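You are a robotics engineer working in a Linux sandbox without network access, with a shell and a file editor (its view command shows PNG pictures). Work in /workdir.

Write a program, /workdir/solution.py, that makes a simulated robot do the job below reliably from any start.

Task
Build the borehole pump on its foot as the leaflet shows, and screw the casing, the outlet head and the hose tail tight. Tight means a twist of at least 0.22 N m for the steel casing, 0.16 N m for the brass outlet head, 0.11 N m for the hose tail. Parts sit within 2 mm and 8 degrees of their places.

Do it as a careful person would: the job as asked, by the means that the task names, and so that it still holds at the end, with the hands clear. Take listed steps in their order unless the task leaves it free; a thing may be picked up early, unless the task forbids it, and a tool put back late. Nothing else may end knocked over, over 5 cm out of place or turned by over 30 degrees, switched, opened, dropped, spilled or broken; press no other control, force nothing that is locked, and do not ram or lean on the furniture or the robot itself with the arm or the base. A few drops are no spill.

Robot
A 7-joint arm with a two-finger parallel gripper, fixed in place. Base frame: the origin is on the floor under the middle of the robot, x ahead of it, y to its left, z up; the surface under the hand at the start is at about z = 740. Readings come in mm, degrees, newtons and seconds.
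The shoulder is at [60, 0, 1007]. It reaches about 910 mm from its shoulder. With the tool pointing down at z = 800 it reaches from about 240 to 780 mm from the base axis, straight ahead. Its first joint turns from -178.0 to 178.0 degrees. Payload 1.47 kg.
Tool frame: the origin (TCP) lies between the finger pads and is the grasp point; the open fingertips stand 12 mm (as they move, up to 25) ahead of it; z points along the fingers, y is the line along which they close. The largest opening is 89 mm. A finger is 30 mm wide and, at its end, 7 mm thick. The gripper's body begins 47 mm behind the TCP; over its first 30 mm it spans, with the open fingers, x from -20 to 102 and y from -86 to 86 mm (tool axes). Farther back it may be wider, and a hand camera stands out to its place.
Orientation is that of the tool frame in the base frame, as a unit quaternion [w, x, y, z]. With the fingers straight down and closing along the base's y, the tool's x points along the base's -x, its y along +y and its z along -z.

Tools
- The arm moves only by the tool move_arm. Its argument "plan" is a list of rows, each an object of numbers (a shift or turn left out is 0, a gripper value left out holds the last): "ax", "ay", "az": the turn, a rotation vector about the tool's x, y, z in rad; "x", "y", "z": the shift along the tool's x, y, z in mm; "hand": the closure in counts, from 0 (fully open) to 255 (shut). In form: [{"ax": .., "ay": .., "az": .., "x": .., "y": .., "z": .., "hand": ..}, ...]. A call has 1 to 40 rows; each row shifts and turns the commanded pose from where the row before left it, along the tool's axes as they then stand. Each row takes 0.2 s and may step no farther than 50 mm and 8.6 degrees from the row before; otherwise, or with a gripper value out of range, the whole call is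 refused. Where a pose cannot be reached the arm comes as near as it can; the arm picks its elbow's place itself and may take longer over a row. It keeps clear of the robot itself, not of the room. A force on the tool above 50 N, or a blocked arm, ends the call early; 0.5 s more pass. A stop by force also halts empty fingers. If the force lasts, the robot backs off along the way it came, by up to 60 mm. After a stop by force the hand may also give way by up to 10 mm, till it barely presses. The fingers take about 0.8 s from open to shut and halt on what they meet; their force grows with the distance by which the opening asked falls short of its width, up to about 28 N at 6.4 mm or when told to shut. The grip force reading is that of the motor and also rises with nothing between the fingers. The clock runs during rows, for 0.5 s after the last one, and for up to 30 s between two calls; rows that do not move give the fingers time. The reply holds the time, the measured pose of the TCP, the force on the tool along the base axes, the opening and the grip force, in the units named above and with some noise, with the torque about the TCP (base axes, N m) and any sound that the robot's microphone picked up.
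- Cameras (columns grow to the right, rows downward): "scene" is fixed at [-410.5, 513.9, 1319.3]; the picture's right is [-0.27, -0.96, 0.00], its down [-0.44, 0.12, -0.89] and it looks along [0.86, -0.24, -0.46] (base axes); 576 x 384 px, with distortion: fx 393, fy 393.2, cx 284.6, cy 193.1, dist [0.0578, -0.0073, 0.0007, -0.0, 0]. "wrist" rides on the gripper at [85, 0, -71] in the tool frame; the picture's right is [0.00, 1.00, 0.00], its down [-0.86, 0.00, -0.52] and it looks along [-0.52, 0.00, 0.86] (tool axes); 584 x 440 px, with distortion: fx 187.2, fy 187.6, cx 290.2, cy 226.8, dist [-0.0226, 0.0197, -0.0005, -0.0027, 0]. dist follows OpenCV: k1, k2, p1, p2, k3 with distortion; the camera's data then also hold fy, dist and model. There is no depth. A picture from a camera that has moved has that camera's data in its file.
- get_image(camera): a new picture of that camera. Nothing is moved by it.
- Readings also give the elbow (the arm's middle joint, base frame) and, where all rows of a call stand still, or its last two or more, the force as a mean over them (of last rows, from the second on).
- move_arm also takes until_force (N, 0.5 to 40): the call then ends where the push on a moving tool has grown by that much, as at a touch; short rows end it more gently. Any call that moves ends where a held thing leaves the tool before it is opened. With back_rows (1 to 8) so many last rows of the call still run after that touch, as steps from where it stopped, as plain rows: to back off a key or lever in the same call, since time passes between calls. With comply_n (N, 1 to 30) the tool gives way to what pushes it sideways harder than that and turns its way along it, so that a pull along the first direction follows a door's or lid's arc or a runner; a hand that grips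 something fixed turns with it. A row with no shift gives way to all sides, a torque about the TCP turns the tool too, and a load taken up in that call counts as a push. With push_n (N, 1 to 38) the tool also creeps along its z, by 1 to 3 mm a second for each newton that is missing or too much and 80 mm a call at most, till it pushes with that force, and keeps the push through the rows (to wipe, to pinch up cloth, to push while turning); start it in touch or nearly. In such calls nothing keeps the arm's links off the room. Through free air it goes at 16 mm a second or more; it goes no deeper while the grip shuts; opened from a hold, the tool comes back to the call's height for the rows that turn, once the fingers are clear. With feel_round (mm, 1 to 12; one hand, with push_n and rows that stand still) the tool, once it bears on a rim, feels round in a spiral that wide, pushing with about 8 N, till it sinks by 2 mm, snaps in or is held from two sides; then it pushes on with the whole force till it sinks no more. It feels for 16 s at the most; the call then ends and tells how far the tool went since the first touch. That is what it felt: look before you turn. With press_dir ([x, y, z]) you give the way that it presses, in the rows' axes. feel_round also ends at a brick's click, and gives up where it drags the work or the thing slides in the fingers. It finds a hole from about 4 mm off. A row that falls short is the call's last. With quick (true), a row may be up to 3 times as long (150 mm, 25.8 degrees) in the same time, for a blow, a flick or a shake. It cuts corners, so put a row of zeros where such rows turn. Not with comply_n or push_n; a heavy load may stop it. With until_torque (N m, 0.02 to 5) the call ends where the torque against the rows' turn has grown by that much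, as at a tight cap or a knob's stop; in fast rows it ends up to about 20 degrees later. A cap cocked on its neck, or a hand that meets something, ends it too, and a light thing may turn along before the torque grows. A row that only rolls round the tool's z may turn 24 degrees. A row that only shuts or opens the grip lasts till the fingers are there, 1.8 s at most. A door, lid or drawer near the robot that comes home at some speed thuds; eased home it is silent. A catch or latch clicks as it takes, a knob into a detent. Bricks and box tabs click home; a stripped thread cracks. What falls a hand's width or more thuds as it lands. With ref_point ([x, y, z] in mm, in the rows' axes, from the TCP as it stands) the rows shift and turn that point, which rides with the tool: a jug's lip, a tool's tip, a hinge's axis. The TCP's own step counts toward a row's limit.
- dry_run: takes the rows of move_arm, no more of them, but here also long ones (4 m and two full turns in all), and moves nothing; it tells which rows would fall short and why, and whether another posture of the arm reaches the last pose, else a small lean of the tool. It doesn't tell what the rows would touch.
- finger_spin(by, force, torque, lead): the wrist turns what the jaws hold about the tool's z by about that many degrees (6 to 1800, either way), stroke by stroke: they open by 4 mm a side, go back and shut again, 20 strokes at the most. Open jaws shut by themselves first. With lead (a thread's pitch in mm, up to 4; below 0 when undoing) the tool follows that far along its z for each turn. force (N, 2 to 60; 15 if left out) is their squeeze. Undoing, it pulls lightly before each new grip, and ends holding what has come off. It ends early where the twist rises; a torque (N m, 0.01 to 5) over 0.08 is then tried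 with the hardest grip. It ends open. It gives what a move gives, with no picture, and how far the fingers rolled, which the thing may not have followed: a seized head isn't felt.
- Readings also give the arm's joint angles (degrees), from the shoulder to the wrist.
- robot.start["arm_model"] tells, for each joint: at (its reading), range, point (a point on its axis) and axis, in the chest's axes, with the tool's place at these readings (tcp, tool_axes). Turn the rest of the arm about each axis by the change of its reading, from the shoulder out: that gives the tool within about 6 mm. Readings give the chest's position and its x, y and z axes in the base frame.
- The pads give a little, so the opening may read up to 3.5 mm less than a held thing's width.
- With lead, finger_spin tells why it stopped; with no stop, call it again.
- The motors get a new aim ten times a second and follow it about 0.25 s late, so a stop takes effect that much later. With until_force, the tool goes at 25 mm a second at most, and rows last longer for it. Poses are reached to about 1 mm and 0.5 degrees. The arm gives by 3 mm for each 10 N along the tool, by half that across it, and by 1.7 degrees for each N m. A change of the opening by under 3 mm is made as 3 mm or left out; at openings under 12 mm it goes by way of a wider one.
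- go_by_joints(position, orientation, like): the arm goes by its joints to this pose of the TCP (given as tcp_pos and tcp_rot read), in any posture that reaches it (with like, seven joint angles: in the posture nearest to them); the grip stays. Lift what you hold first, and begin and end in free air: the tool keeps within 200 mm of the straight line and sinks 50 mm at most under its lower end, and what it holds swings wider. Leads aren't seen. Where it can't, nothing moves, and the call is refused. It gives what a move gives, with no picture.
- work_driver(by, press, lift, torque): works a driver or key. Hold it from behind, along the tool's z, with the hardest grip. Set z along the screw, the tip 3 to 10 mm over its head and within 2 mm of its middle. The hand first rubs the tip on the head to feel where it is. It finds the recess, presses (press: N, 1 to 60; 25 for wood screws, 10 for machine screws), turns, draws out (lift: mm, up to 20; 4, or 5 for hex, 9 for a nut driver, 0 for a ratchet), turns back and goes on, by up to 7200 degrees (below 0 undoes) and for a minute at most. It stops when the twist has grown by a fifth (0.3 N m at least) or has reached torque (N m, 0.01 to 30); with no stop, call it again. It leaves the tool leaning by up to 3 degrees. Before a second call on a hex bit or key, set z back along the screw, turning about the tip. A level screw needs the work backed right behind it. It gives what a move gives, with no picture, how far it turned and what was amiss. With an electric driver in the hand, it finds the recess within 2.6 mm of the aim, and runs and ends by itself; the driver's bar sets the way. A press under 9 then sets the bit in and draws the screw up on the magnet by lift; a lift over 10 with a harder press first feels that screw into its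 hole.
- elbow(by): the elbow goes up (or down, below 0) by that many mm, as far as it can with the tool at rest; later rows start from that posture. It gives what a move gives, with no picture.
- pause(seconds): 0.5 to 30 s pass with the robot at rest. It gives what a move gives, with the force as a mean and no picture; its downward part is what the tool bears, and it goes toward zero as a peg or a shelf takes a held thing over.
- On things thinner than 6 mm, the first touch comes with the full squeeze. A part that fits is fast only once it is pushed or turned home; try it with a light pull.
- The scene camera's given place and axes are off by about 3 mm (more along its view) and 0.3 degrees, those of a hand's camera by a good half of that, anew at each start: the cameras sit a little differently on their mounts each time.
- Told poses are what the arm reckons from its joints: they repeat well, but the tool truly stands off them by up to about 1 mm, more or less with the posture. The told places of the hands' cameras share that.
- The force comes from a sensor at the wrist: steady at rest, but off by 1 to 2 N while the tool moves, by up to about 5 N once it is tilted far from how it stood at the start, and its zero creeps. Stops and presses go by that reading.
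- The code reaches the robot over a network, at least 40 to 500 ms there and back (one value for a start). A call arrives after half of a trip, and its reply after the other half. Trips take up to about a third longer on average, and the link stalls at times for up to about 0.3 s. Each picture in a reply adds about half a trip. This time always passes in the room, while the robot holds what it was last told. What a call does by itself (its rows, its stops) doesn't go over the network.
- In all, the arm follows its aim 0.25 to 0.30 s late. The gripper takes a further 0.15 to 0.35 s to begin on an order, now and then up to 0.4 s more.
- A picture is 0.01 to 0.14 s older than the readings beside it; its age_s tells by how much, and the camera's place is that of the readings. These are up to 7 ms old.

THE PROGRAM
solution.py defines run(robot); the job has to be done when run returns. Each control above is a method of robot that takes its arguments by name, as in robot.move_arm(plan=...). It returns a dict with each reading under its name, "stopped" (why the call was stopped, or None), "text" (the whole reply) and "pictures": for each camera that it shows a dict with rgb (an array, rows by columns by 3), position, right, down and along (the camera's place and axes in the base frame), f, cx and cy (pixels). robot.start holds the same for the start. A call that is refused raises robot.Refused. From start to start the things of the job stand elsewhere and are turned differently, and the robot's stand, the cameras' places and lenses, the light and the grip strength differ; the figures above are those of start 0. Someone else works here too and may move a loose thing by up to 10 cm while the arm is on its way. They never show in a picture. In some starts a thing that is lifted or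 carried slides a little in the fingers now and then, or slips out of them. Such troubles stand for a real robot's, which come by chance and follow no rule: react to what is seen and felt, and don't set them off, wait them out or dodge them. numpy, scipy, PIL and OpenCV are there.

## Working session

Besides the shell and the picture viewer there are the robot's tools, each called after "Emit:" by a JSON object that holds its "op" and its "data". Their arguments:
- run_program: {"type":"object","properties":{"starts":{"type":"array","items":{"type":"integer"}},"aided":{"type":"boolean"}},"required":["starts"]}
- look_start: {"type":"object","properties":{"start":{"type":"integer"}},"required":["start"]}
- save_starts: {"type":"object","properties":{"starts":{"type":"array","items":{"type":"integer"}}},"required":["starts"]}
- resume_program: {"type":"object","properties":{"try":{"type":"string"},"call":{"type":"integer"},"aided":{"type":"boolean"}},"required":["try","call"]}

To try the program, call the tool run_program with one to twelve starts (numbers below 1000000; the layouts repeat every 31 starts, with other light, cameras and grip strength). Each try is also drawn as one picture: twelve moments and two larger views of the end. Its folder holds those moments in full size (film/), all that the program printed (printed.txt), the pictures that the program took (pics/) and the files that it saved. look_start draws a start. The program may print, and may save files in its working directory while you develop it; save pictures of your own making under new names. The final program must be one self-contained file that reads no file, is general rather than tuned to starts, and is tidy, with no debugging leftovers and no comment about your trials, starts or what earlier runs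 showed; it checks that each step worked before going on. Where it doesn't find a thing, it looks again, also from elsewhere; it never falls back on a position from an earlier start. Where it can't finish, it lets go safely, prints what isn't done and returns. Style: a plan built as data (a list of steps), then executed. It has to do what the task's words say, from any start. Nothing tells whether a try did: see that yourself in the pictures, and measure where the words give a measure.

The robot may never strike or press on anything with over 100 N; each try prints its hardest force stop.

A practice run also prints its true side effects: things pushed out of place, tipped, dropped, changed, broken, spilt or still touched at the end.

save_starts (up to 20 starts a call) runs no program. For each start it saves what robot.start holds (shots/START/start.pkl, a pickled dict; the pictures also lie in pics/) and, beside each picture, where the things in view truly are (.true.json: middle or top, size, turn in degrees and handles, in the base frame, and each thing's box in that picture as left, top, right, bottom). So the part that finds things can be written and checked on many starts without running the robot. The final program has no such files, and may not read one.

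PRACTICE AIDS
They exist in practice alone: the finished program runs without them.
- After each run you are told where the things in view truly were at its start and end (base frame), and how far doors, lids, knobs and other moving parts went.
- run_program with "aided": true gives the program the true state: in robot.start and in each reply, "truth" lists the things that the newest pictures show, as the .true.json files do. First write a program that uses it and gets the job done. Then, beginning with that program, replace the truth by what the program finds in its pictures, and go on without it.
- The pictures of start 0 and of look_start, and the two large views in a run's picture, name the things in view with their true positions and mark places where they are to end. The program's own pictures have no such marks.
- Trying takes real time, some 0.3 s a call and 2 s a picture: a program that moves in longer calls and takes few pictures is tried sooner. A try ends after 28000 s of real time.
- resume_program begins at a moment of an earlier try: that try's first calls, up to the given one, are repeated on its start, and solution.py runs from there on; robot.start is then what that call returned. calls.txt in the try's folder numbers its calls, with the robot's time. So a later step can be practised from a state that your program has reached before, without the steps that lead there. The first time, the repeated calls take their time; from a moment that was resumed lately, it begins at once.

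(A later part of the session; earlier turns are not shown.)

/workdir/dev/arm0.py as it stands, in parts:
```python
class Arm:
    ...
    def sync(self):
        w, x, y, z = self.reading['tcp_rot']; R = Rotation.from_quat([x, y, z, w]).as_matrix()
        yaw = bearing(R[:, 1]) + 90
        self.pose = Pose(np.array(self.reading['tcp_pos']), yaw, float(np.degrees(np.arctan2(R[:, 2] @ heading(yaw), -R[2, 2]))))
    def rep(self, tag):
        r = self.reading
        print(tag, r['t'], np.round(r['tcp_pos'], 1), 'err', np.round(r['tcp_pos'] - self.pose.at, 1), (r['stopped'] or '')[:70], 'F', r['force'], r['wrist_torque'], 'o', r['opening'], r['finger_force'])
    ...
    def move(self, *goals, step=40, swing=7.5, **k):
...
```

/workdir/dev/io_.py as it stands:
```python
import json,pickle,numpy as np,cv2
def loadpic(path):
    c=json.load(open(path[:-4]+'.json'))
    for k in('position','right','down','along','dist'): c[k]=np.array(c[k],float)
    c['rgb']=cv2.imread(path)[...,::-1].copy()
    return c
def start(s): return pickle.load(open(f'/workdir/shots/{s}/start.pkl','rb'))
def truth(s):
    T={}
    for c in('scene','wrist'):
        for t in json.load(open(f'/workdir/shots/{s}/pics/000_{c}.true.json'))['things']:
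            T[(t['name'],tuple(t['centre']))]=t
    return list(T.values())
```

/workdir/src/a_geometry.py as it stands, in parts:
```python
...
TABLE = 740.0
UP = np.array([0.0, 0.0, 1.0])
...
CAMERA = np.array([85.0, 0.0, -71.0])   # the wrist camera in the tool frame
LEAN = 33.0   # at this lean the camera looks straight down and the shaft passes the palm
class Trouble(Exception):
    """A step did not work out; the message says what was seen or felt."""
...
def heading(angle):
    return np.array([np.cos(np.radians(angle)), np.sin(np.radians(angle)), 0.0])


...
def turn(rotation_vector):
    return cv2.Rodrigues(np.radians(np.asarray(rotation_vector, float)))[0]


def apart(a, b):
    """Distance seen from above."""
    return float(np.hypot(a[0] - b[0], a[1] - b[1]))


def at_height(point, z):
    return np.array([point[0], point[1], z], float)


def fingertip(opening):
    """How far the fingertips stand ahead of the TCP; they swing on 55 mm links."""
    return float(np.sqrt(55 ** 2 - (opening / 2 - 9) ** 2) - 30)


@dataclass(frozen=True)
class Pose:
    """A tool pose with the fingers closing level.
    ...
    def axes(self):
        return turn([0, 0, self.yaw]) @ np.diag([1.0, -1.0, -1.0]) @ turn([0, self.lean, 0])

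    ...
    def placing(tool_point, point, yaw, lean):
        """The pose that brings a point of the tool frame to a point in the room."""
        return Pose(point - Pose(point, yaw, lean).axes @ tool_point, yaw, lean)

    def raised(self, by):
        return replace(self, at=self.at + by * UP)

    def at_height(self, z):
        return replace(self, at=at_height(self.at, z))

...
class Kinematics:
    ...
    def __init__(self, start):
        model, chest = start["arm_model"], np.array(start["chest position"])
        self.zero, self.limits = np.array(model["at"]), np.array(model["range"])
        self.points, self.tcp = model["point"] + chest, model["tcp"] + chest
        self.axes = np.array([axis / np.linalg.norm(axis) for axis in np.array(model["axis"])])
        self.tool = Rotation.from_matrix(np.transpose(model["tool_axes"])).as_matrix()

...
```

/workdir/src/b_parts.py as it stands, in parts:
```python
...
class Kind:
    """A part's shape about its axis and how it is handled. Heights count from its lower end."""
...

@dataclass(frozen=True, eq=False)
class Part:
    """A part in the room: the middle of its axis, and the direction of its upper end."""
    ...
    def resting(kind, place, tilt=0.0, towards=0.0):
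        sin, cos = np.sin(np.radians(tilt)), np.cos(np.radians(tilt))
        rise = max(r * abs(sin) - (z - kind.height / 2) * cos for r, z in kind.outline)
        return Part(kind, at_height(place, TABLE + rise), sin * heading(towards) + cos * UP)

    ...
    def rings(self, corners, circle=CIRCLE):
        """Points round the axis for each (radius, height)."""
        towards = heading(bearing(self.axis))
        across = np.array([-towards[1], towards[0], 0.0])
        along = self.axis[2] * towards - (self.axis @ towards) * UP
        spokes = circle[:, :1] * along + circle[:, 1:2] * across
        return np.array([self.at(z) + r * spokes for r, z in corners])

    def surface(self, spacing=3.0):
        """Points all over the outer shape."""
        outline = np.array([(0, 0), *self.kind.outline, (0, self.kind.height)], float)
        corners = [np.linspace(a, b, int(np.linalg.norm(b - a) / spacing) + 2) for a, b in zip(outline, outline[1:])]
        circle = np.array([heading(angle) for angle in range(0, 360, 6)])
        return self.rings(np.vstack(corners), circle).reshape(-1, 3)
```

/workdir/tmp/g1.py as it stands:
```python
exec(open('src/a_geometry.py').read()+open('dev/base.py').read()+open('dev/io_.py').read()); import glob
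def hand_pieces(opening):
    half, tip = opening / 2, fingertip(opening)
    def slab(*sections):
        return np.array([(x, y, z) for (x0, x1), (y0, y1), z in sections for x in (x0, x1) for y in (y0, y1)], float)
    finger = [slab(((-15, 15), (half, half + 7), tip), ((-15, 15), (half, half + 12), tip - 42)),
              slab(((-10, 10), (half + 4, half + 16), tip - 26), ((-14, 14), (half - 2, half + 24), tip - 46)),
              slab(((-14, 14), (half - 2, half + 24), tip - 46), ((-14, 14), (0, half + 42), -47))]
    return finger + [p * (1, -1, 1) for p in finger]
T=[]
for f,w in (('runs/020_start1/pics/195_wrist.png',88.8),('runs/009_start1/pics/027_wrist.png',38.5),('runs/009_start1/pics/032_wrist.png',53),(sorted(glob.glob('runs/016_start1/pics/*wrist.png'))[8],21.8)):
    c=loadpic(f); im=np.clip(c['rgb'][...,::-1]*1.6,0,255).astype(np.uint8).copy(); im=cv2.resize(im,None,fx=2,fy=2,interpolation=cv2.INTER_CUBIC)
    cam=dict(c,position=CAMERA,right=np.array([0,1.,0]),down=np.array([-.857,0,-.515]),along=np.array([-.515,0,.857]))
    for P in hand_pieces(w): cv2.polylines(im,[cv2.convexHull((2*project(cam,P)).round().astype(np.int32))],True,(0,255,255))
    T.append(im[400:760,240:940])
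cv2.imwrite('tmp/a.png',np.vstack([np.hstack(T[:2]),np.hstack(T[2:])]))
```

View /workdir/tmp/a.png

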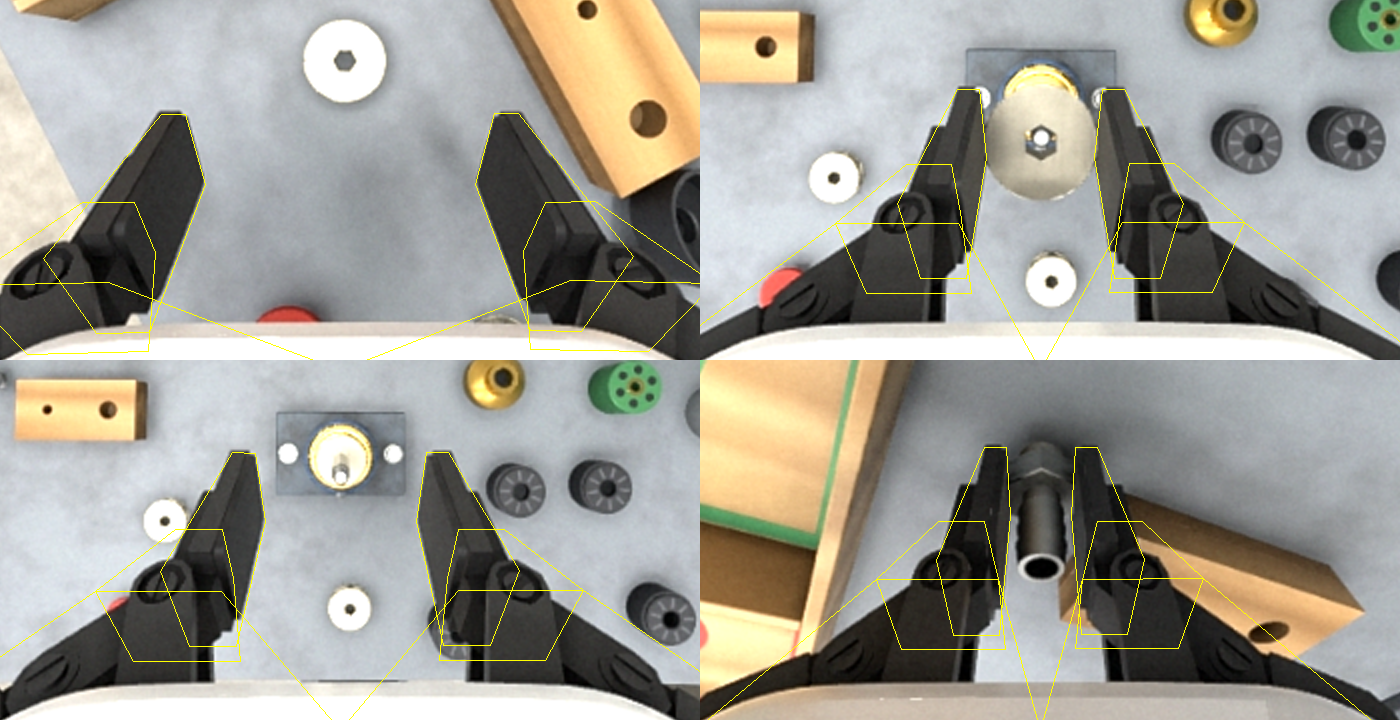

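```bash
cd /workdir && python3 - <<'EOF'
s=open('src/a_geometry.py').read()
add='''def hand_pieces(opening):
    """The hand as convex pieces in the tool frame, each given by two rectangles; the pads come first."""
    half, tip = opening / 2, fingertip(opening)
    fingers = [(((-15, 15), (half, half + 7), tip), ((-15, 15), (half, half + 13), tip - 42)),
               (((-9, 9), (half + 6, half + 14), tip - 27), ((-14, 14), (half, half + 20), tip - 42)),
               (((-14, 14), (half, half + 20), tip - 42), ((-14, 14), (half / 2, half + 34), -47)),
               (((-14, 14), (0, half + 34), -47), ((-14, 14), (0, half + 42), -77))]
    body = [(((-20, 20), (-50, 50), -47), ((-37, 37), (-50, 50), -75)),
            (((-37, 37), (-50, 50), -75), ((-45, 45), (-50, 50), -170)),
            (((-57, -36), (-17, 17), -79), ((-57, -36), (-17, 17), -114)),
            (((72, 98), (-13, 13), -55), ((68, 102), (-13, 13), -95)),
            (((35, 85), (-10, 10), -85), ((35, 60), (-10, 10), -125))]

    def corners(piece, side=1):
        return np.array([[[(x, side * y, z) for y in ys] for x in xs] for xs, ys, z in piece], float)

    return [corners(piece, side) for piece in fingers for side in (1, -1)] + [corners(piece) for piece in body]


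@dataclass(frozen=True)
class Pose:'''
s=s.replace('@dataclass(frozen=True)\nclass Pose:',add).replace('@dataclass(frozen=True)\nclass Pose:','@dataclass(frozen=True, eq=False)\nclass Pose:')
open('src/a_geometry.py','w').write(s)
EOF
cat > src/c_vision.py <<'EOF'

# ---------------------------------------------------------------- pictures

def ramp(value, low, high):
    return np.clip((value - low) / (high - low), 0, 1).astype(np.float32)


def blur(image, sigma):
    return cv2.GaussianBlur(np.asarray(image, np.float32), (0, 0), sigma)


def sample(image, pixels):
    return ndimage.map_coordinates(image, [pixels[..., 1], pixels[..., 0]], order=1, output=np.float32)


def fill(mask, pixels, value=1.0):
    cv2.fillConvexPoly(mask, cv2.convexHull(np.int32(pixels.reshape(-1, 2) * 16)), value, shift=4)


class View:
    """A picture with its camera. Colours are measured against the bench's own, seen at the points `ground`."""

    def __init__(self, picture, ground, hand=()):
        self.position = np.array(picture["position"], float)
        self.axes = np.array([picture[name] for name in ("right", "down", "along")], float)
        self.focus, self.middle = np.array([picture["f"], picture["fy"]]), np.array([picture["cx"], picture["cy"]])
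        self.lens = picture["dist"]
        rgb = blur(picture["rgb"], 0.6)
        self.clear = np.ones(rgb.shape[:2], np.float32)
        for piece in hand:
            fill(self.clear, self.project(piece), 0.0)
        self.clear = cv2.erode(self.clear, np.ones((3, 3)))
        columns, rows = np.int32(self.project(ground[self.sees(ground)])).T
        colour = rgb / (np.median(rgb[rows, columns], axis=0) if len(rows) > 20 else np.median(rgb, axis=(0, 1)))
        self._sort_colours(colour)

    def _sort_colours(self, colour):
        red, green, blue = np.moveaxis(colour, 2, 0)
        grey = colour.mean(axis=2)
        warm, tint = (red - blue) / (grey + 0.15), (green - (red + blue) / 2) / (grey + 0.15)
        neutral = ramp(np.abs(warm), 0.2, 0.1) * ramp(np.abs(tint), 0.1, 0.05)
        light = np.ones_like(grey)
        for low in (0.72, 0.8, 0.85):
            plain = (np.abs(warm) < 0.05) & (np.abs(tint) < 0.04) & (grey > low * light) & (grey < 1.25 * light)
            light = (blur(grey * plain, 14) + 0.003) / (blur(plain, 14) + 0.003)
        shade = grey / light
        slope = np.hypot(*np.gradient(shade))
        steel = np.maximum.reduce([ramp(np.abs(shade - 0.97), 0.12, 0.3), ramp(blur(slope, 1), 0.025, 0.07)])
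        # how surely a pixel has each colour, and a measure of that colour that mixes linearly at edges
        self.likeness = {
            "blue": ramp(warm, -0.1, -0.3),
            "cream": ramp(shade, 1.05, 1.3) * ramp(warm, 0.03, 0.08) * ramp(warm, 0.35, 0.25),
            "black": ramp(shade, 0.85, 0.68) * neutral,
            "green": ramp(tint, 0.08, 0.22),
            "red": ramp(tint, -0.1, -0.3),
            "brass": ramp(warm, 0.15, 0.45) * ramp(tint, 0.025, 0.06) * ramp(tint, 0.3, 0.2),
            "steel": steel * neutral,
            "bench": ramp(np.abs(blur(warm, 1)), 0.09, 0.05) * ramp(np.abs(tint), 0.08, 0.04) * ramp(shade, 0.55, 0.7),
        }
        self.contrast = {"blue": blue - red, "cream": grey, "black": -grey, "green": green - (red + blue) / 2,
                         "red": red - green, "brass": (red + green) / 2 - blue, "steel": -grey}

    def project(self, points):
        local = (points - self.position) @ self.axes.T
        flat = np.clip(local[..., :2] / np.maximum(local[..., 2:], 1), -2.5, 2.5)
        x, y = flat[..., 0], flat[..., 1]
        k1, k2, p1, p2, _ = self.lens
        square = np.minimum(x * x + y * y, 4.5)
        bulge = 1 + square * (k1 + square * k2) + 2 * (p1 * y + p2 * x)
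        return np.stack([x * bulge + p2 * square, y * bulge + p1 * square], -1) * self.focus + self.middle

    def sees(self, points):
        return sample(self.clear, self.project(points)) > 0.99

    def scale(self, point):
        """Pixels for each mm at that point."""
        return self.focus[0] / max((point - self.position) @ self.axes[2], 1)

    def silhouette(self, part, margin=0):
        """The part's mask within a window of the picture, and that window."""
        kind = part.kind
        pixels = self.project(part.rings([*kind.outline, (kind.bore, 0), (kind.bore, kind.height)]))
        size = self.clear.shape[::-1]
        low = np.clip(np.int32(pixels.min(axis=(0, 1))) - margin - 1, 0, np.subtract(size, 1))
        high = np.clip(np.int32(pixels.max(axis=(0, 1))) + margin + 3, low + 1, size)
        fine = (pixels - low) * 3 + 1
        mask, near, far = np.zeros((3, 3 * (high[1] - low[1]), 3 * (high[0] - low[0])), np.float32)
        for section in range(len(kind.outline) - 1):
            fill(mask, fine[section:section + 2])
        if kind.bore:
            fill(near, fine[-1])
            fill(far, fine[-2])
        mask = cv2.resize(mask * (1 - near * far), tuple(high - low), interpolation=cv2.INTER_AREA)
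        return mask, np.s_[low[1]:high[1], low[0]:high[0]]

    def blank(self, part):
        """Takes what the part covers out of all further matching."""
        mask, window = self.silhouette(part, margin=3)
        self.clear[window] *= cv2.dilate(mask, np.ones((3, 3))) < 0.3


def evidence(views, part):
    """The area in mm² that the part covers in its own colour, less what it covers in others."""
    total, doubt = 0.0, 0.35 if part.kind.colour == "steel" else 0.5
    for view in views:
        mask, window = view.silhouette(part)
        gain = (view.likeness[part.kind.colour][window] - doubt) * view.clear[window]
        total += (mask * gain).sum() / view.scale(part.centre) ** 2
    return total


def agreement(views, part):
    """From 0 to 1: the part's colour fills its outline and ends there."""
    inside, outside = np.full(2, 1e-3), np.full(2, 1e-3)
    for view in views:
        mask, window = view.silhouette(part, margin=5)
        band = (cv2.dilate(mask, np.ones((9, 9))) > 0.5) & (cv2.dilate(mask, np.ones((3, 3))) < 0.5)
        clear, likeness = view.clear[window], view.likeness[part.kind.colour][window]
        inside += (mask * clear * likeness).sum(), (mask * clear).sum()
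        outside += (band * clear * likeness).sum(), (band * clear).sum()
    return inside[0] / (inside[1] + 10) - outside[0] / (outside[1] + 10)


def climb(score, start, steps, rounds=4):
    """A pattern search for the top of score; returns the best numbers and their score."""
    best, top = np.array(start, float), score(*start)
    for size in 0.5 ** np.arange(rounds):
        for _ in range(6):
            before = top
            for step in size * np.vstack([np.diag(steps), -np.diag(steps)]):
                value = score(*(best + step))
                if value > top:
                    best, top = best + step, value
            if top == before:
                break
    return best, top


def tipped(part, shift, swing):
    """The part moved by shift and swung about its middle by two angles square to its axis."""
    first, second = part.rings([(1, 0)], CIRCLE[[0, 6]])[0] - part.at(0)
    return replace(part, centre=part.centre + shift, axis=turn(swing[0] * first + swing[1] * second) @ part.axis)


def match_pose(views, kind, place):
    """The pose near place that explains the views best. Standing upright wins unless another is clearly better."""
    def lying(tilt, towards, rounds):
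        steps = (5, 5, 15) if tilt % 180 else (5, 5)
        best, top = climb(lambda x, y, towards=0: evidence(views, Part.resting(kind, (x, y), tilt, towards)),
                          (*place[:2], towards)[:len(steps)], steps, rounds)
        return top, Part.resting(kind, best, tilt, best[-1])

    top, part = lying(0, 0, 4)
    place = part.centre
    trials = [(tilt, towards) for tilt in kind.rests[1:] for towards in (range(0, 360, 30) if tilt < 180 else [0])]
    trials.sort(key=lambda trial: -evidence(views, Part.resting(kind, place, *trial)))
    margin = 0.07 * abs(top) + 20
    rival_top, rival = max((lying(*trial, 3) for trial in trials[:3]), key=lambda result: result[0])
    if rival_top > top + margin:
        top, part = rival_top, rival

    def free(*change):
        moved = tipped(part, change[:3], change[3:])
        return evidence(views, moved) - 30 * max(0, TABLE - moved.lowest)

    change, free_top = climb(free, np.zeros(5), (4, 4, 6, 12, 12), 3)
    return tipped(part, change[:3], change[3:]) if free_top > top + margin else part


def fit_rims(view, part, slack, reach=3.0):
    """Fits the part's rims to the edges in one picture.

    slack is how far the part may be off: along x, y and z, and swung either way.
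    Returns the part and the share of the visible rim that lies on an edge.
    """
    corners, sides = [rim[:2] for rim in part.kind.rims], np.array([rim[2] for rim in part.kind.rims])
    circle = np.array([heading(angle) for angle in range(0, 360, 5)])
    change = np.zeros(5)

    def pixels(change):
        return view.project(tipped(part, change[:3], change[3:]).rings(corners, circle))

    for span in np.array([1, 0.6, 0.3, 0.3]) * reach * view.scale(part.centre) + 1:
        rim = pixels(change)
        outward = rim - rim.mean(axis=1, keepdims=True)
        outward *= (sides[:, None] / np.linalg.norm(outward, axis=2))[..., None]
        steps = np.arange(-span - 1, span + 1.01, 0.25)
        across = sample(view.contrast[part.kind.colour], rim[:, :, None] + steps[:, None] * outward[:, :, None])
        drop, steps = across[..., :-8] - across[..., 8:], steps[4:-4]
        weight = np.maximum(drop, 0) ** 8 * np.exp(-(steps / span) ** 2) + 1e-30
        edge = rim + ((weight * steps).sum(axis=2) / weight.sum(axis=2))[..., None] * outward
        visible = np.minimum(sample(view.clear, edge + outward), sample(view.clear, edge - outward)) > 0.99
        trust = visible * ramp(drop.max(axis=2), 0.02, 0.1)

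        def misses(change):
            return ((pixels(change) - edge) * outward).sum(axis=2)

        change = least_squares(lambda change: np.r_[(misses(change) * trust).ravel(), change / slack * 0.5],
                               change, loss="cauchy", f_scale=max(0.4, span / 5), x_scale=slack, max_nfev=15).x
    on_edge = (np.abs(misses(change)) < 0.8) & (trust > 0.5)
    return tipped(part, change[:3], change[3:]), on_edge.sum() / (visible.sum() + 10)


def ring_values(view, image, part, radius, height):
    """The image at every third degree round the upright part."""
    circle = np.array([heading(angle) for angle in range(0, 360, 3)])
    return sample(image, view.project(part.at(height) + radius * circle))


def hex_corner(values):
    """The bearing of a corner of a hexagon, from values round a circle that peak at its corners."""
    return float(-np.degrees(np.angle(np.fft.rfft(values)[6])) / 6)

EOF
cat > src/d_bench.py <<'EOF'

# ---------------------------------------------------------------- the bench

CELL = 2.0
GRID = np.stack(np.meshgrid(np.arange(-420, 460, CELL), np.arange(-680, 680, CELL), indexing="ij"), -1)
TUBE = Kind("pump", "brass", ((30, 0), (30, 1)), 0, (), 0, 0)


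def disc(radius):
    return cv2.getStructuringElement(cv2.MORPH_ELLIPSE, (2 * round(radius / CELL) + 1,) * 2)


def from_above(views, points, colour):
    """For each view: how much the points show a colour, and whether they are seen."""
    maps = [view.project(points).astype(np.float32) for view in views]
    return (np.array([cv2.remap(view.likeness[colour], pixels, None, cv2.INTER_LINEAR) for view, pixels in zip(views, maps)]),
            np.array([cv2.remap(view.clear, pixels, None, cv2.INTER_NEAREST) for view, pixels in zip(views, maps)]))


class Bench:
    """What stands on the bench, in a frame at the pump's foot: u away from the robot and v to the left."""

    def __init__(self, foot, facing):
        self.foot, self.facing = at_height(foot, TABLE), facing
        self.ahead = np.array([heading(facing), heading(facing + 90)])
        self.ground = self.point(GRID[110:290:6, 130:520:6]).reshape(-1, 3)
        self.built = 65.0    # height of the pump's body so far
        self.parts = []
        self.bare = self.clutter = self.leaflet = np.zeros(GRID.shape[:2], np.float32)

    def point(self, uv, height=0.0):
        return self.foot + np.asarray(uv) @ self.ahead + height * UP

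    def cells(self, points):
        index = np.rint(((points - self.foot) @ self.ahead.T - GRID[0, 0]) / CELL).astype(int)
        return np.clip(index[..., 0], 0, GRID.shape[0] - 1), np.clip(index[..., 1], 0, GRID.shape[1] - 1)

    def blank_pump(self, view):
        """Takes the foot and what is built on it out of a view."""
        plate = [self.point((u, v), z) for u in (-42, 42) for v in (-64, 64) for z in (0, 14)]
        fill(view.clear, view.project(np.array(plate)), 0.0)
        for radius, height in ((33, self.built + 3), (14, max(176, self.built + 40))):
            fill(view.clear, view.project(self.foot + np.array([radius * CIRCLE, radius * CIRCLE + height * UP])), 0.0)

    def _map_leaflet(self, views):
        """The leaflet leans back from its lower edge. Maps it and takes it out of the views."""
        paper, seen = from_above(views, self.point(GRID), "cream")
        paper = np.float32((paper * seen).sum(axis=0) > 0.5 * seen.sum(axis=0)) * (np.abs(GRID[..., 1]) < 420)
        sheet = cv2.morphologyEx(cv2.morphologyEx(paper, cv2.MORPH_CLOSE, disc(3)), cv2.MORPH_OPEN, np.ones((3, 40)))
        if sheet.sum() < 500:
            raise Trouble("the leaflet is not in sight")
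        front = GRID[:, 0, 0][sheet.sum(axis=1) > 100].min() - 6
        edge = GRID[(sheet > 0) & (GRID[..., 0] < front + 22)][:, 1]
        right, left = edge.min() - 6, edge.max() + 6
        within = (GRID[..., 0] >= front) & (GRID[..., 1] > right) & (GRID[..., 1] < left)
        self.leaflet = np.float32(within * np.minimum(8 + (GRID[..., 0] - front) * 1.5, 270))
        self.leaflet_corners = np.array([self.point((front + back, v), z) for v in (right, left)
                                         for back, z in ((0, 0), (180, 265), (235, 0))])
        for view in views:
            self.blank_leaflet(view)

    def blank_leaflet(self, view):
        corners = self.leaflet_corners
        edges = np.linspace(corners[:, None], corners[None], 8).reshape(-1, 3)
        fill(view.clear, view.project(edges), 0.0)

    def _spots(self, views, kind, height):
        """A map that peaks where a patch of the kind's colour and size has bench round it."""
        points = self.point(GRID[::2, ::2], height)
        colour, seen = from_above(views, points, kind.colour)
        bench, _ = from_above(views, points, "bench")
        inner, outer = (round(kind.radius * size / (4 * CELL)) * 2 + 1 for size in (1.8, 4.5))

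        def mean(images, size):
            return cv2.blur((images * seen).sum(axis=0), (size, size)) / (cv2.blur(seen.sum(axis=0), (size, size)) + 0.3)

        return (mean(colour, inner) - mean(colour, outer)) * ramp(mean(bench, outer), 0.1, 0.4)

    def _find(self, views, kind, count):
        spots, found = self._spots(views, kind, kind.height / 2 if kind is not CASING else kind.radius), []
        for _ in range(count + 3):
            peak = np.unravel_index(spots.argmax(), spots.shape)
            if len(found) == count or spots[peak] < 0.05:
                break
            place = self.point(GRID[::2, ::2][peak])
            part = match_pose([view for view in views if apart(view.position, place) < 520], kind, place)
            good = agreement(views, part) > (0.25 if kind.colour == "steel" else 0.45)
            for centre in (place, part.centre):
                spots[np.linalg.norm(self.point(GRID[::2, ::2]) - at_height(centre, TABLE), axis=2) < kind.radius + 8] = 0
            if good:
                found.append(part)
                for view in views:
                    view.blank(part)
        return found

    def _find_standing_casing(self, views):
        """The casing's side has the bench's colour, but its dark mouth shows from everywhere."""
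        dark, seen = from_above(views, self.point(GRID, CASING.height), "black")
        mouth, around = disc(21) / disc(21).sum(), disc(40) - np.pad(disc(30), 5)
        scores = [np.where(cv2.erode(visible, disc(8)), cv2.filter2D(image, -1, mouth)
                           - cv2.filter2D(image, -1, around / around.sum()), 9) for image, visible in zip(dark, seen)]
        score = np.min(scores, axis=0) * (np.sum(np.less(scores, 9), axis=0) > 1)
        peak = np.unravel_index(blur(score, 1).argmax(), score.shape)
        if score[peak] < 0.35:
            return []
        part = Part.resting(CASING, self.point(GRID[peak]))
        for view in views:
            view.blank(part)
        return [part]

    def take_stock(self, views, wanted):
        """Finds the loose parts of the kinds in the list `wanted`, and maps all else that stands about."""
        for view in views:
            self.blank_pump(view)
        self.parts = self._find_standing_casing(views) if CASING in wanted else []
        self._map_leaflet(views)
        for kind in (POPPET, GUIDE, SCREEN, HEAD, IMPELLER, DIFFUSER, CASING, TAIL):
            missing = wanted.count(kind) - len(self.of_kind(kind))
            if missing:
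                self.parts += self._find(views, kind, missing)
        bench, seen = from_above(views, self.point(GRID), "bench")
        plain = cv2.morphologyEx(np.uint8((bench * seen).max(axis=0) > 0.5), cv2.MORPH_OPEN, disc(4))
        unseen = seen.max(axis=0) < 0.5
        self.clutter = cv2.morphologyEx(np.uint8((plain == 0) & ~unseen), cv2.MORPH_OPEN, disc(6))
        self.bare = plain

    def of_kind(self, kind):
        return [part for part in self.parts if part.kind is kind]

EOF
cat > dev/lib.py <<'EOF'
import glob, json, pickle, time, sys
for _f in sorted(glob.glob('/workdir/src/*.py')): exec(compile(open(_f).read(), _f, 'exec'))
exec(open('/workdir/dev/io_.py').read())
np.set_printoptions(precision=1, suppress=True, linewidth=200)
KINDS = {'screen': SCREEN, 'impeller': IMPELLER, 'diffuser': DIFFUSER, 'guide': GUIDE, 'poppet': POPPET, 'casing': CASING, 'head': HEAD, 'tail': TAIL}
def kind_of(t): return ([k for n, k in KINDS.items() if n in t['name']] + [None])[0]
def tool_of(c):
    "tool origin and axes from a wrist picture"
    y = c['right']; z = .857 * c['along'] - .515 * c['down']; z /= np.linalg.norm(z); x = np.cross(y, z); R = np.stack([x, y, z], 1)
    return c['position'] - R @ CAMERA, R
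def mkview(c, ground, w=88.8):
    p, R = tool_of(c)
    return View(c, ground, [p + q @ R.T for q in hand_pieces(w)[:6] + hand_pieces(w)[8:9]])
EOF
cat > tmp/v1.py <<'EOF'
exec(open('dev/lib.py').read())
B=json.load(open('dev/bench.json')); out=[]
for s in (map(int,sys.argv[1:]) if sys.argv[1:] else (0,2,4,11,15,17,18,20,28,13,3,10)):
    b=Bench(B[str(s)][0],B[str(s)][1]); fs=sorted(glob.glob(f'runs/008_start{s}/pics/*wrist.png'))[1:]
    t0=time.time(); V=[mkview(loadpic(f),b.ground) for f in fs[7:11]]; t1=time.time()
    b.take_stock(V,[st.kind for st in PLAN]); t2=time.time(); msg=[]
    for t in truth(s):
        k=kind_of(t); P=b.of_kind(k)
        if not P: msg.append('MISS '+k.name); continue
        p=min(P,key=lambda p:apart(p.centre,t['centre'])); e=p.centre-t['centre']
        if np.linalg.norm(e)>3 or abs(p.tilt-t['tilt'])>5: msg.append('%s e%s tilt %.0f/%d'%(k.name,e,p.tilt,t['tilt']))
    print(s,'%.1f %.1f'%(t1-t0,t2-t1),len(b.parts),(b.leaflet_corners[0]-b.foot)@b.ahead.T,(b.leaflet_corners[3]-b.foot)@b.ahead.T,'; '.join(msg))
    im=np.dstack([b.bare*120,b.leaflet*.9,b.clutter*200]).astype(np.uint8)
    for p in b.parts: i,j=b.cells(p.surface()); im[i,j]=255
    out.append(cv2.resize(im[::-1,::-1],None,fx=.6,fy=.6,interpolation=cv2.INTER_AREA))
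out+=[out[0]*0]*(-len(out)%3)
cv2.imwrite('tmp/a.png',np.vstack([np.hstack(out[i:i+3]) for i in range(0,len(out),3)]))
EOF
python3 tmp/v1.py
```

```text
0 0.3 2.0 15 [144. -84.] [144. 426.] MISS intake screen; impeller e[-3.6  1.5 -0.5] tilt 0/0; diffuser e[ 3.4 -1.   0. ] tilt 0/0; diffuser e[3.3 0.2 0. ] tilt 0/0; impeller e[-3.3  0.5 -0.5] tilt 0/0; diffuser e[ 3.9 -0.8  0. ] tilt 0/0; diffuser e[ 3.9 -0.2  0. ] tilt 0/0; diffuser e[ 3.9 -1.4  0. ] tilt 0/0; shaft guide e[ 3.5 -1.3  0. ] tilt 0/0; casing e[-128.   192.9    0. ] tilt 0/0
2 0.3 2.0 16 [ 170. -218.] [170. 218.] diffuser e[3.9 1.1 0. ] tilt 0/0; impeller e[-3.6  0.7 -0.5] tilt 0/0; diffuser e[3.7 1.7 0. ] tilt 0/0; diffuser e[ 3.1 -0.5  0. ] tilt 0/0; shaft guide e[3.1 0.6 0. ] tilt 0/0; casing e[0.4 3.4 0. ] tilt 0/0; outlet head e[ 4.  -1.  -0.2] tilt 0/0; hose tail e[  6.3   0.6 -11. ] tilt 90/0
4 0.2 2.1 16 [ 164. -210.] [164. 222.] casing e[ 40.5 508.5   0. ] tilt 0/0
11 0.2 2.1 16 [ 178. -202.] [178. 232.] impeller e[-1.5  3.8 -0.5] tilt 0/0; impeller e[ 6.9 -0.4 13.4] tilt 90/0; impeller e[ 0.5 -4.2 -0.5] tilt 0/0; diffuser e[2.2 2.4 0. ] tilt 0/0; casing e[ 3.3 -0.1  0. ] tilt 0/0
15 0.2 2.0 16 [ 148. -212.] [148. 218.] poppet e[ 1.3 -1.4  0. ] tilt 0/180; casing e[ 7.3 -0.   0. ] tilt 0/0; outlet head e[ 0.7 -3.1 -0.2] tilt 0/0; hose tail e[  8.8  -1.4 -11. ] tilt 90/0
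17 0.2 2.1 15 [-360. -102.] [-360.  426.] impeller e[-2.7 -2.4 -0.5] tilt 0/0; diffuser e[ 294.  -142.5    0. ] tilt 0/0; impeller e[-2.7 -1.3 -0.5] tilt 0/0; diffuser e[1.3 3.7 0. ] tilt 0/0; diffuser e[169.   -5.5   0. ] tilt 0/0; casing e[-295.6   52.1    0. ] tilt 0/0; hose tail e[-0.1 -3.8  3. ] tilt 19/0
18 0.2 1.9 16 [ 162. -212.] [162. 222.] diffuser e[-2.5 -2.8  0. ] tilt 0/0; poppet e[ 3.4 -0.7  0. ] tilt 0/0; casing e[-41.1 320.6   0. ] tilt 0/0
20 0.2 2.1 16 [ 156. -228.] [156. 202.] diffuser e[1.9 5.5 0. ] tilt 0/0; impeller e[-2.  -2.9 -0.5] tilt 0/0; diffuser e[-5.2  2.   0. ] tilt 0/0; shaft guide e[-1.5  3.1  0. ] tilt 0/0; poppet e[ 0.4 -0.3 -2.8] tilt 135/57; casing e[  8.8 -38.1 -44.5] tilt 90/0; hose tail e[ -0.8   2.  -11. ] tilt 90/0
28 0.2 2.0 16 [-406. -184.] [-406.  426.] impeller e[-3.4  2.  -0.5] tilt 0/0; diffuser e[ 0.9 -3.6  0. ] tilt 0/0; impeller e[ 0.2 -4.1  0.5] tilt 0/0; diffuser e[ 1.  -2.9  0. ] tilt 0/0; diffuser e[ 4.1 -3.   0. ] tilt 0/0; poppet e[ -1.1  -1.4 -11. ] tilt 0/0; casing e[123. 324.   0.] tilt 0/0
13 0.2 1.9 16 [ 154. -274.] [154. 160.] intake screen e[1.8 3.1 0. ] tilt 0/0; impeller e[-3.5  2.4 -0.5] tilt 0/0; diffuser e[ 1.3 -2.9  0. ] tilt 0/0; shaft guide e[ 3.1 -1.7  0. ] tilt 0/0; casing e[ 1.9 -9.4  0. ] tilt 0/0
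3 0.2 1.9 16 [ 170. -228.] [170. 212.] diffuser e[ 2.5 -4.8  0. ] tilt 0/0; diffuser e[ 1.6 -2.5  0. ] tilt 0/0; diffuser e[ 2.1 -3.9  0. ] tilt 0/0; impeller e[-3.8 -0.  -0.5] tilt 0/0; diffuser e[ 2.6 -3.3  0. ] tilt 0/0; impeller e[-0.6  4.8 -0.5] tilt 0/0; casing e[-242.6   10.     0. ] tilt 0/0; outlet head e[ 3.6 -3.1 -0.2] tilt 0/0; hose tail e[-2.   3.5  0. ] tilt 0/0
10 0.2 1.8 16 [ 142. -192.] [142. 242.] diffuser e[1.  3.3 0. ] tilt 0/0; diffuser e[0.8 3.2 0. ] tilt 0/0; casing e[-464.9  -94.5    0. ] tilt 0/0; hose tail e[ -4.7   3.9 -11. ] tilt 90/0
```

View /workdir/tmp/a.png

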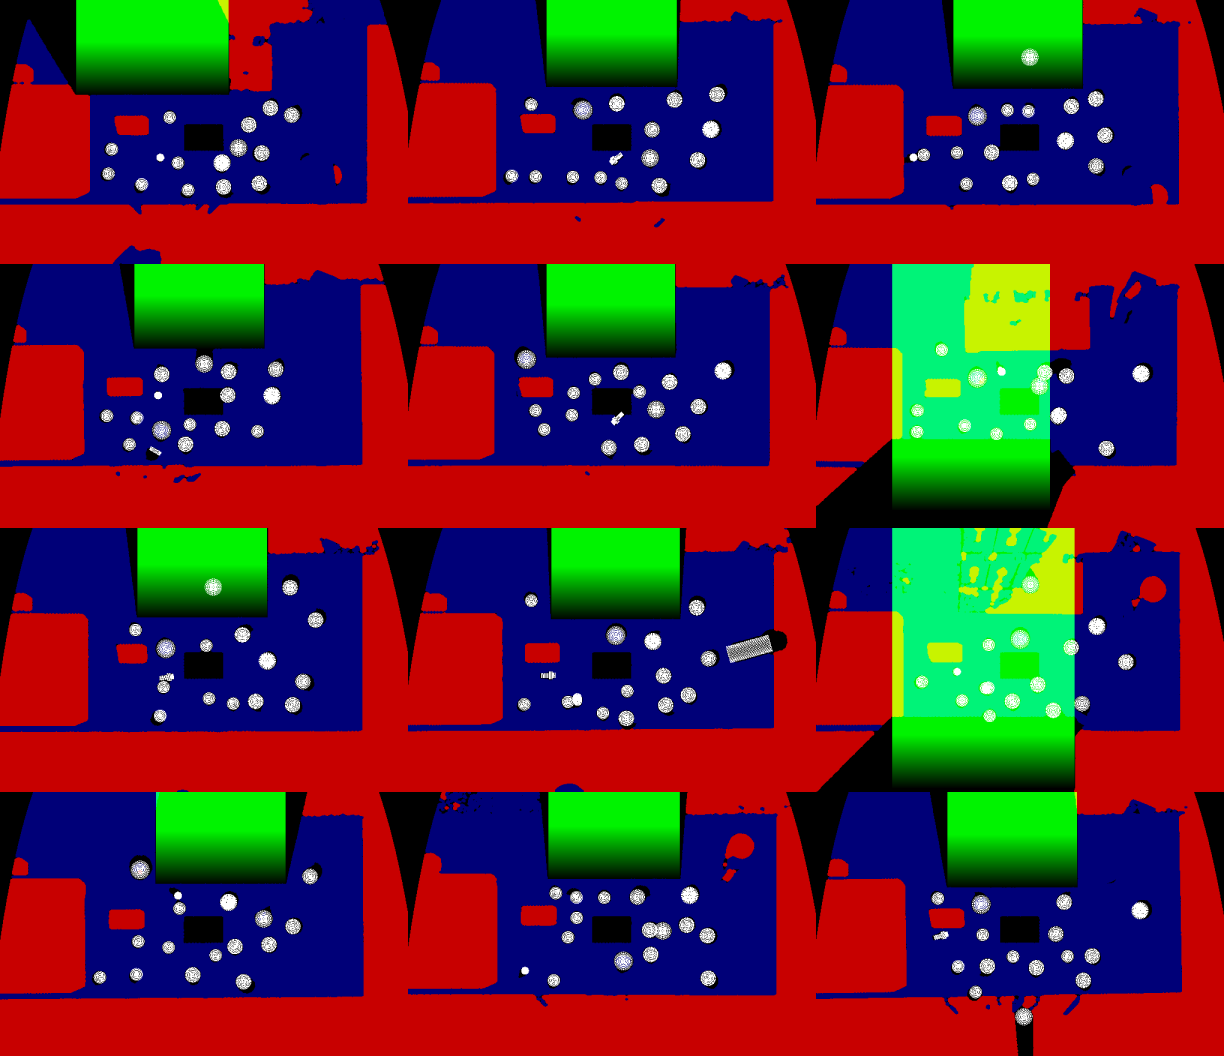

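```bash
cd /workdir
cat > dev/x11.py <<'EOF'
AX = np.array([519.45, 40.3, 0])
def run(robot):
    a = Arm(robot); w, gx, h = 39, -10, 4.5
    G = np.array([gx, 0, fingertip(w)]); Q = Pose.placing(G, at_height(AX, 917 + h), 0, LEAN); a.pose = Q
    def at(dx, dy, yaw, z): return Pose.placing(G, at_height(AX + [dx, dy, 0], z + h), yaw, LEAN)
    for dx, dy, yaw, z in [(2.5, 0, 0, 917), (0, 3, 0, 917), (1.2, 0, 0, 899), (0, 0, 12, 899), (0, 0, 0, 812)]:
        a.move(at(0, 0, 0, max(z, 899)), until_force=10); a.move(at(dx, dy, yaw, z), until_force=10)
        a.move(at(dx, dy, yaw, z - 30), until_force=5); z0 = 917 + a.reading['tcp_pos'][2] - Q.at[2]; t0 = a.reading['t']
        r = a.reading = robot.move_arm(plan=[{}] * 3, push_n=10, feel_round=3, press_dir=(a.pose.axes.T @ -UP).tolist())
        print(dx, dy, yaw, 'z %.1f -> %.1f' % (z0, 917 + r['tcp_pos'][2] - Q.at[2]), 't %.1f' % (r['t'] - t0), np.round(r['tcp_pos'] - Q.at, 1)[:2], r['force'], r['opening'], '|', r['stopped'], '|', r['text'].split('chest axes')[1][55:300].replace('\n', ' '))
        r = a.reading = robot.pause(seconds=1); print('    ', r['force'], np.round(r['tcp_pos'] - Q.at, 1)); a.sync()
        a.move(a.pose.raised(4)); a.rep('up')
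        if z0 < 830: break
        a.move(at(0, 0, 0, 899), until_force=15)
EOF
cat src/a_geometry.py dev/model1.py dev/arm0.py dev/x11.py > solution.py
```

```text
(no output)
```

Emit:
{"op": "resume_program", "data": {"try": "runs/009_start1", "call": 21, "aided": true}}

```text
start 1: the program ran to its end; ended at 131 s after 35 calls; force stops 0; side effects: bp impeller0 is still touched; picture: runs/021_start1/film.png
truly, at the start (base frame, mm): blue intake screen middle [615.0, -20.0, 751.0], turned -179.0 degrees; cream impeller middle [632.0, 167.0, 746.0], turned 70.0 degrees; black diffuser middle [357.0, -69.0, 751.0], turned -123.0 degrees; cream impeller middle [383.0, 164.0, 746.0], turned 19.0 degrees; black diffuser middle [486.0, -127.0, 751.0], turned 7.0 degrees; cream impeller middle [456.0, 206.0, 746.0], turned 48.0 degrees; black diffuser middle [490.0, -208.0, 751.0], turned -136.0 degrees; cream impeller middle [638.0, 246.0, 746.0], turned 98.0 degrees; black diffuser middle [372.0, -262.0, 751.0], turned -165.0 degrees; cream impeller middle [375.0, 31.0, 746.0], turned -138.0 degrees; black diffuser middle [348.0, -158.0, 751.0], turned -70.0 degrees; green shaft guide middle [583.0, -229.0, 755.0], turned 51.0 degrees; red poppet middle [366.0, 238.0, 755.0], turned -14.0 degrees; steel casing middle [560.0, -327.0, 812.0], turned 4.0 degrees; brass outlet head middle [590.0, -105.0, 758.0], turned 65.0 degrees; hose tail middle [589.0, 375.0, 763.0], turned -6.0 degrees
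truly, at the end (base frame, mm): blue intake screen middle [520.0, 40.0, 779.0], turned -177.0 degrees; cream impeller middle [521.0, 41.0, 905.0], turned 30.0 degrees; black diffuser middle [357.0, -69.0, 751.0], turned -123.0 degrees; cream impeller middle [383.0, 164.0, 746.0], turned 19.0 degrees; black diffuser middle [486.0, -127.0, 751.0], turned 7.0 degrees; cream impeller middle [456.0, 206.0, 746.0], turned 48.0 degrees; black diffuser middle [490.0, -208.0, 751.0], turned -136.0 degrees; cream impeller middle [638.0, 246.0, 746.0], turned 98.0 degrees; black diffuser middle [372.0, -262.0, 751.0], turned -165.0 degrees; cream impeller middle [375.0, 31.0, 746.0], turned -138.0 degrees; black diffuser middle [348.0, -158.0, 751.0], turned -70.0 degrees; green shaft guide middle [583.0, -229.0, 755.0], turned 51.0 degrees; red poppet middle [366.0, 238.0, 755.0], turned -14.0 degrees; steel casing middle [560.0, -327.0, 812.0], turned 4.0 degrees; brass outlet head middle [590.0, -105.0, 758.0], turned 65.0 degrees; hose tail middle [589.0, 375.0, 763.0], turned -6.0 degrees
2.5 0 0 z 913.8 -> 834.4 t 8.7 [-0.4  0. ] [-0.2, 0.2, 0.0] 38.5 | None | 
     [-0.4, 0.3, 0.2] [ -0.4   0.  -82.6]
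up 52.8 [514.3  40.7 867.4] err [-0.1  0.4 -1.1]  F [-0.8, 0.0, -0.1] [-0.04, -0.03, -0.02] o 38.5 27.9
0 3 0 z 913.1 -> 832.4 t 8.7 [-0.4 -0.8] [-0.3, -0.5, -0.4] 38.5 | None | 
     [-0.5, -0.2, -0.5] [ -0.4  -0.8 -84.6]
up 70.4 [514.3  39.6 866.1] err [-0.1  0.1 -0.4]  F [0.1, 0.4, -0.2] [-0.06, 0.01, -0.03] o 38.5 28.2
1.2 0 0 z 895.2 -> 815.3 t 9.7 [-1.6  0.2] [-1.9, 1.3, -0.2] 38.5 | None | 
     [-2.1, 1.6, -0.3] [  -1.6    0.2 -101.6]
up 88.6 [513.2  40.3 849. ] err [ 0.  -0.2 -0.5]  F [-1.4, 0.4, 0.3] [0.04, 0.0, 0.02] o 38.5 27.9
0 0 12 z 895.3 -> 893.8 t 9.0 [ 0.6 -0.4] [0.6, 0.4, -0.1] 38.5 | stopped in row 3: it sank and bears again, or is held from two sides; the commanded pose is now the measured one | 1.0]] stopped in row 3: it sank and bears again, or is held from two sides; the commanded pose is now the measured one
     [-0.6, 0.3, 0.3] [  0.7  -0.4 -23.1]
up 107.0 [515.5  39.9 924.1] err [ 0.   0.  -3.9]  F [3.3, 0.4, -5.8] [-0.01, -0.1, -0.06] o 38.5 27.7
0 0 0 z 885.7 -> 807.6 t 12.2 [-0.3  0.2] [-2.2, -0.6, 4.6] 38.5 | None | 1.0]]
     [-2.0, -0.7, 4.7] [  -0.3    0.2 -109.4]
up 126.4 [514.4  40.7 839.5] err [-0.1  0.2 -2.2]  F [-0.4, 0.1, -0.4] [-0.01, -0.02, -0.01] o 38.5 27.5
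```

```bash
cd /workdir && head -7 runs/021_start1/printed.txt | cut -c1-420
```

```text
2.5 0 0 z 913.8 -> 834.4 t 8.7 [-0.4  0. ] [-0.2, 0.2, 0.0] 38.5 | None | 
     [-0.4, 0.3, 0.2] [ -0.4   0.  -82.6]
up 52.8 [514.3  40.7 867.4] err [-0.1  0.4 -1.1]  F [-0.8, 0.0, -0.1] [-0.04, -0.03, -0.02] o 38.5 27.9
0 3 0 z 913.1 -> 832.4 t 8.7 [-0.4 -0.8] [-0.3, -0.5, -0.4] 38.5 | None | 
     [-0.5, -0.2, -0.5] [ -0.4  -0.8 -84.6]
up 70.4 [514.3  39.6 866.1] err [-0.1  0.1 -0.4]  F [0.1, 0.4, -0.2] [-0.06, 0.01, -0.03] o 38.5 28.2
1.2 0 0 z 895.2 -> 815.3 t 9.7 [-1.6  0.2] [-1.9, 1.3, -0.2] 38.5 | None | 
```

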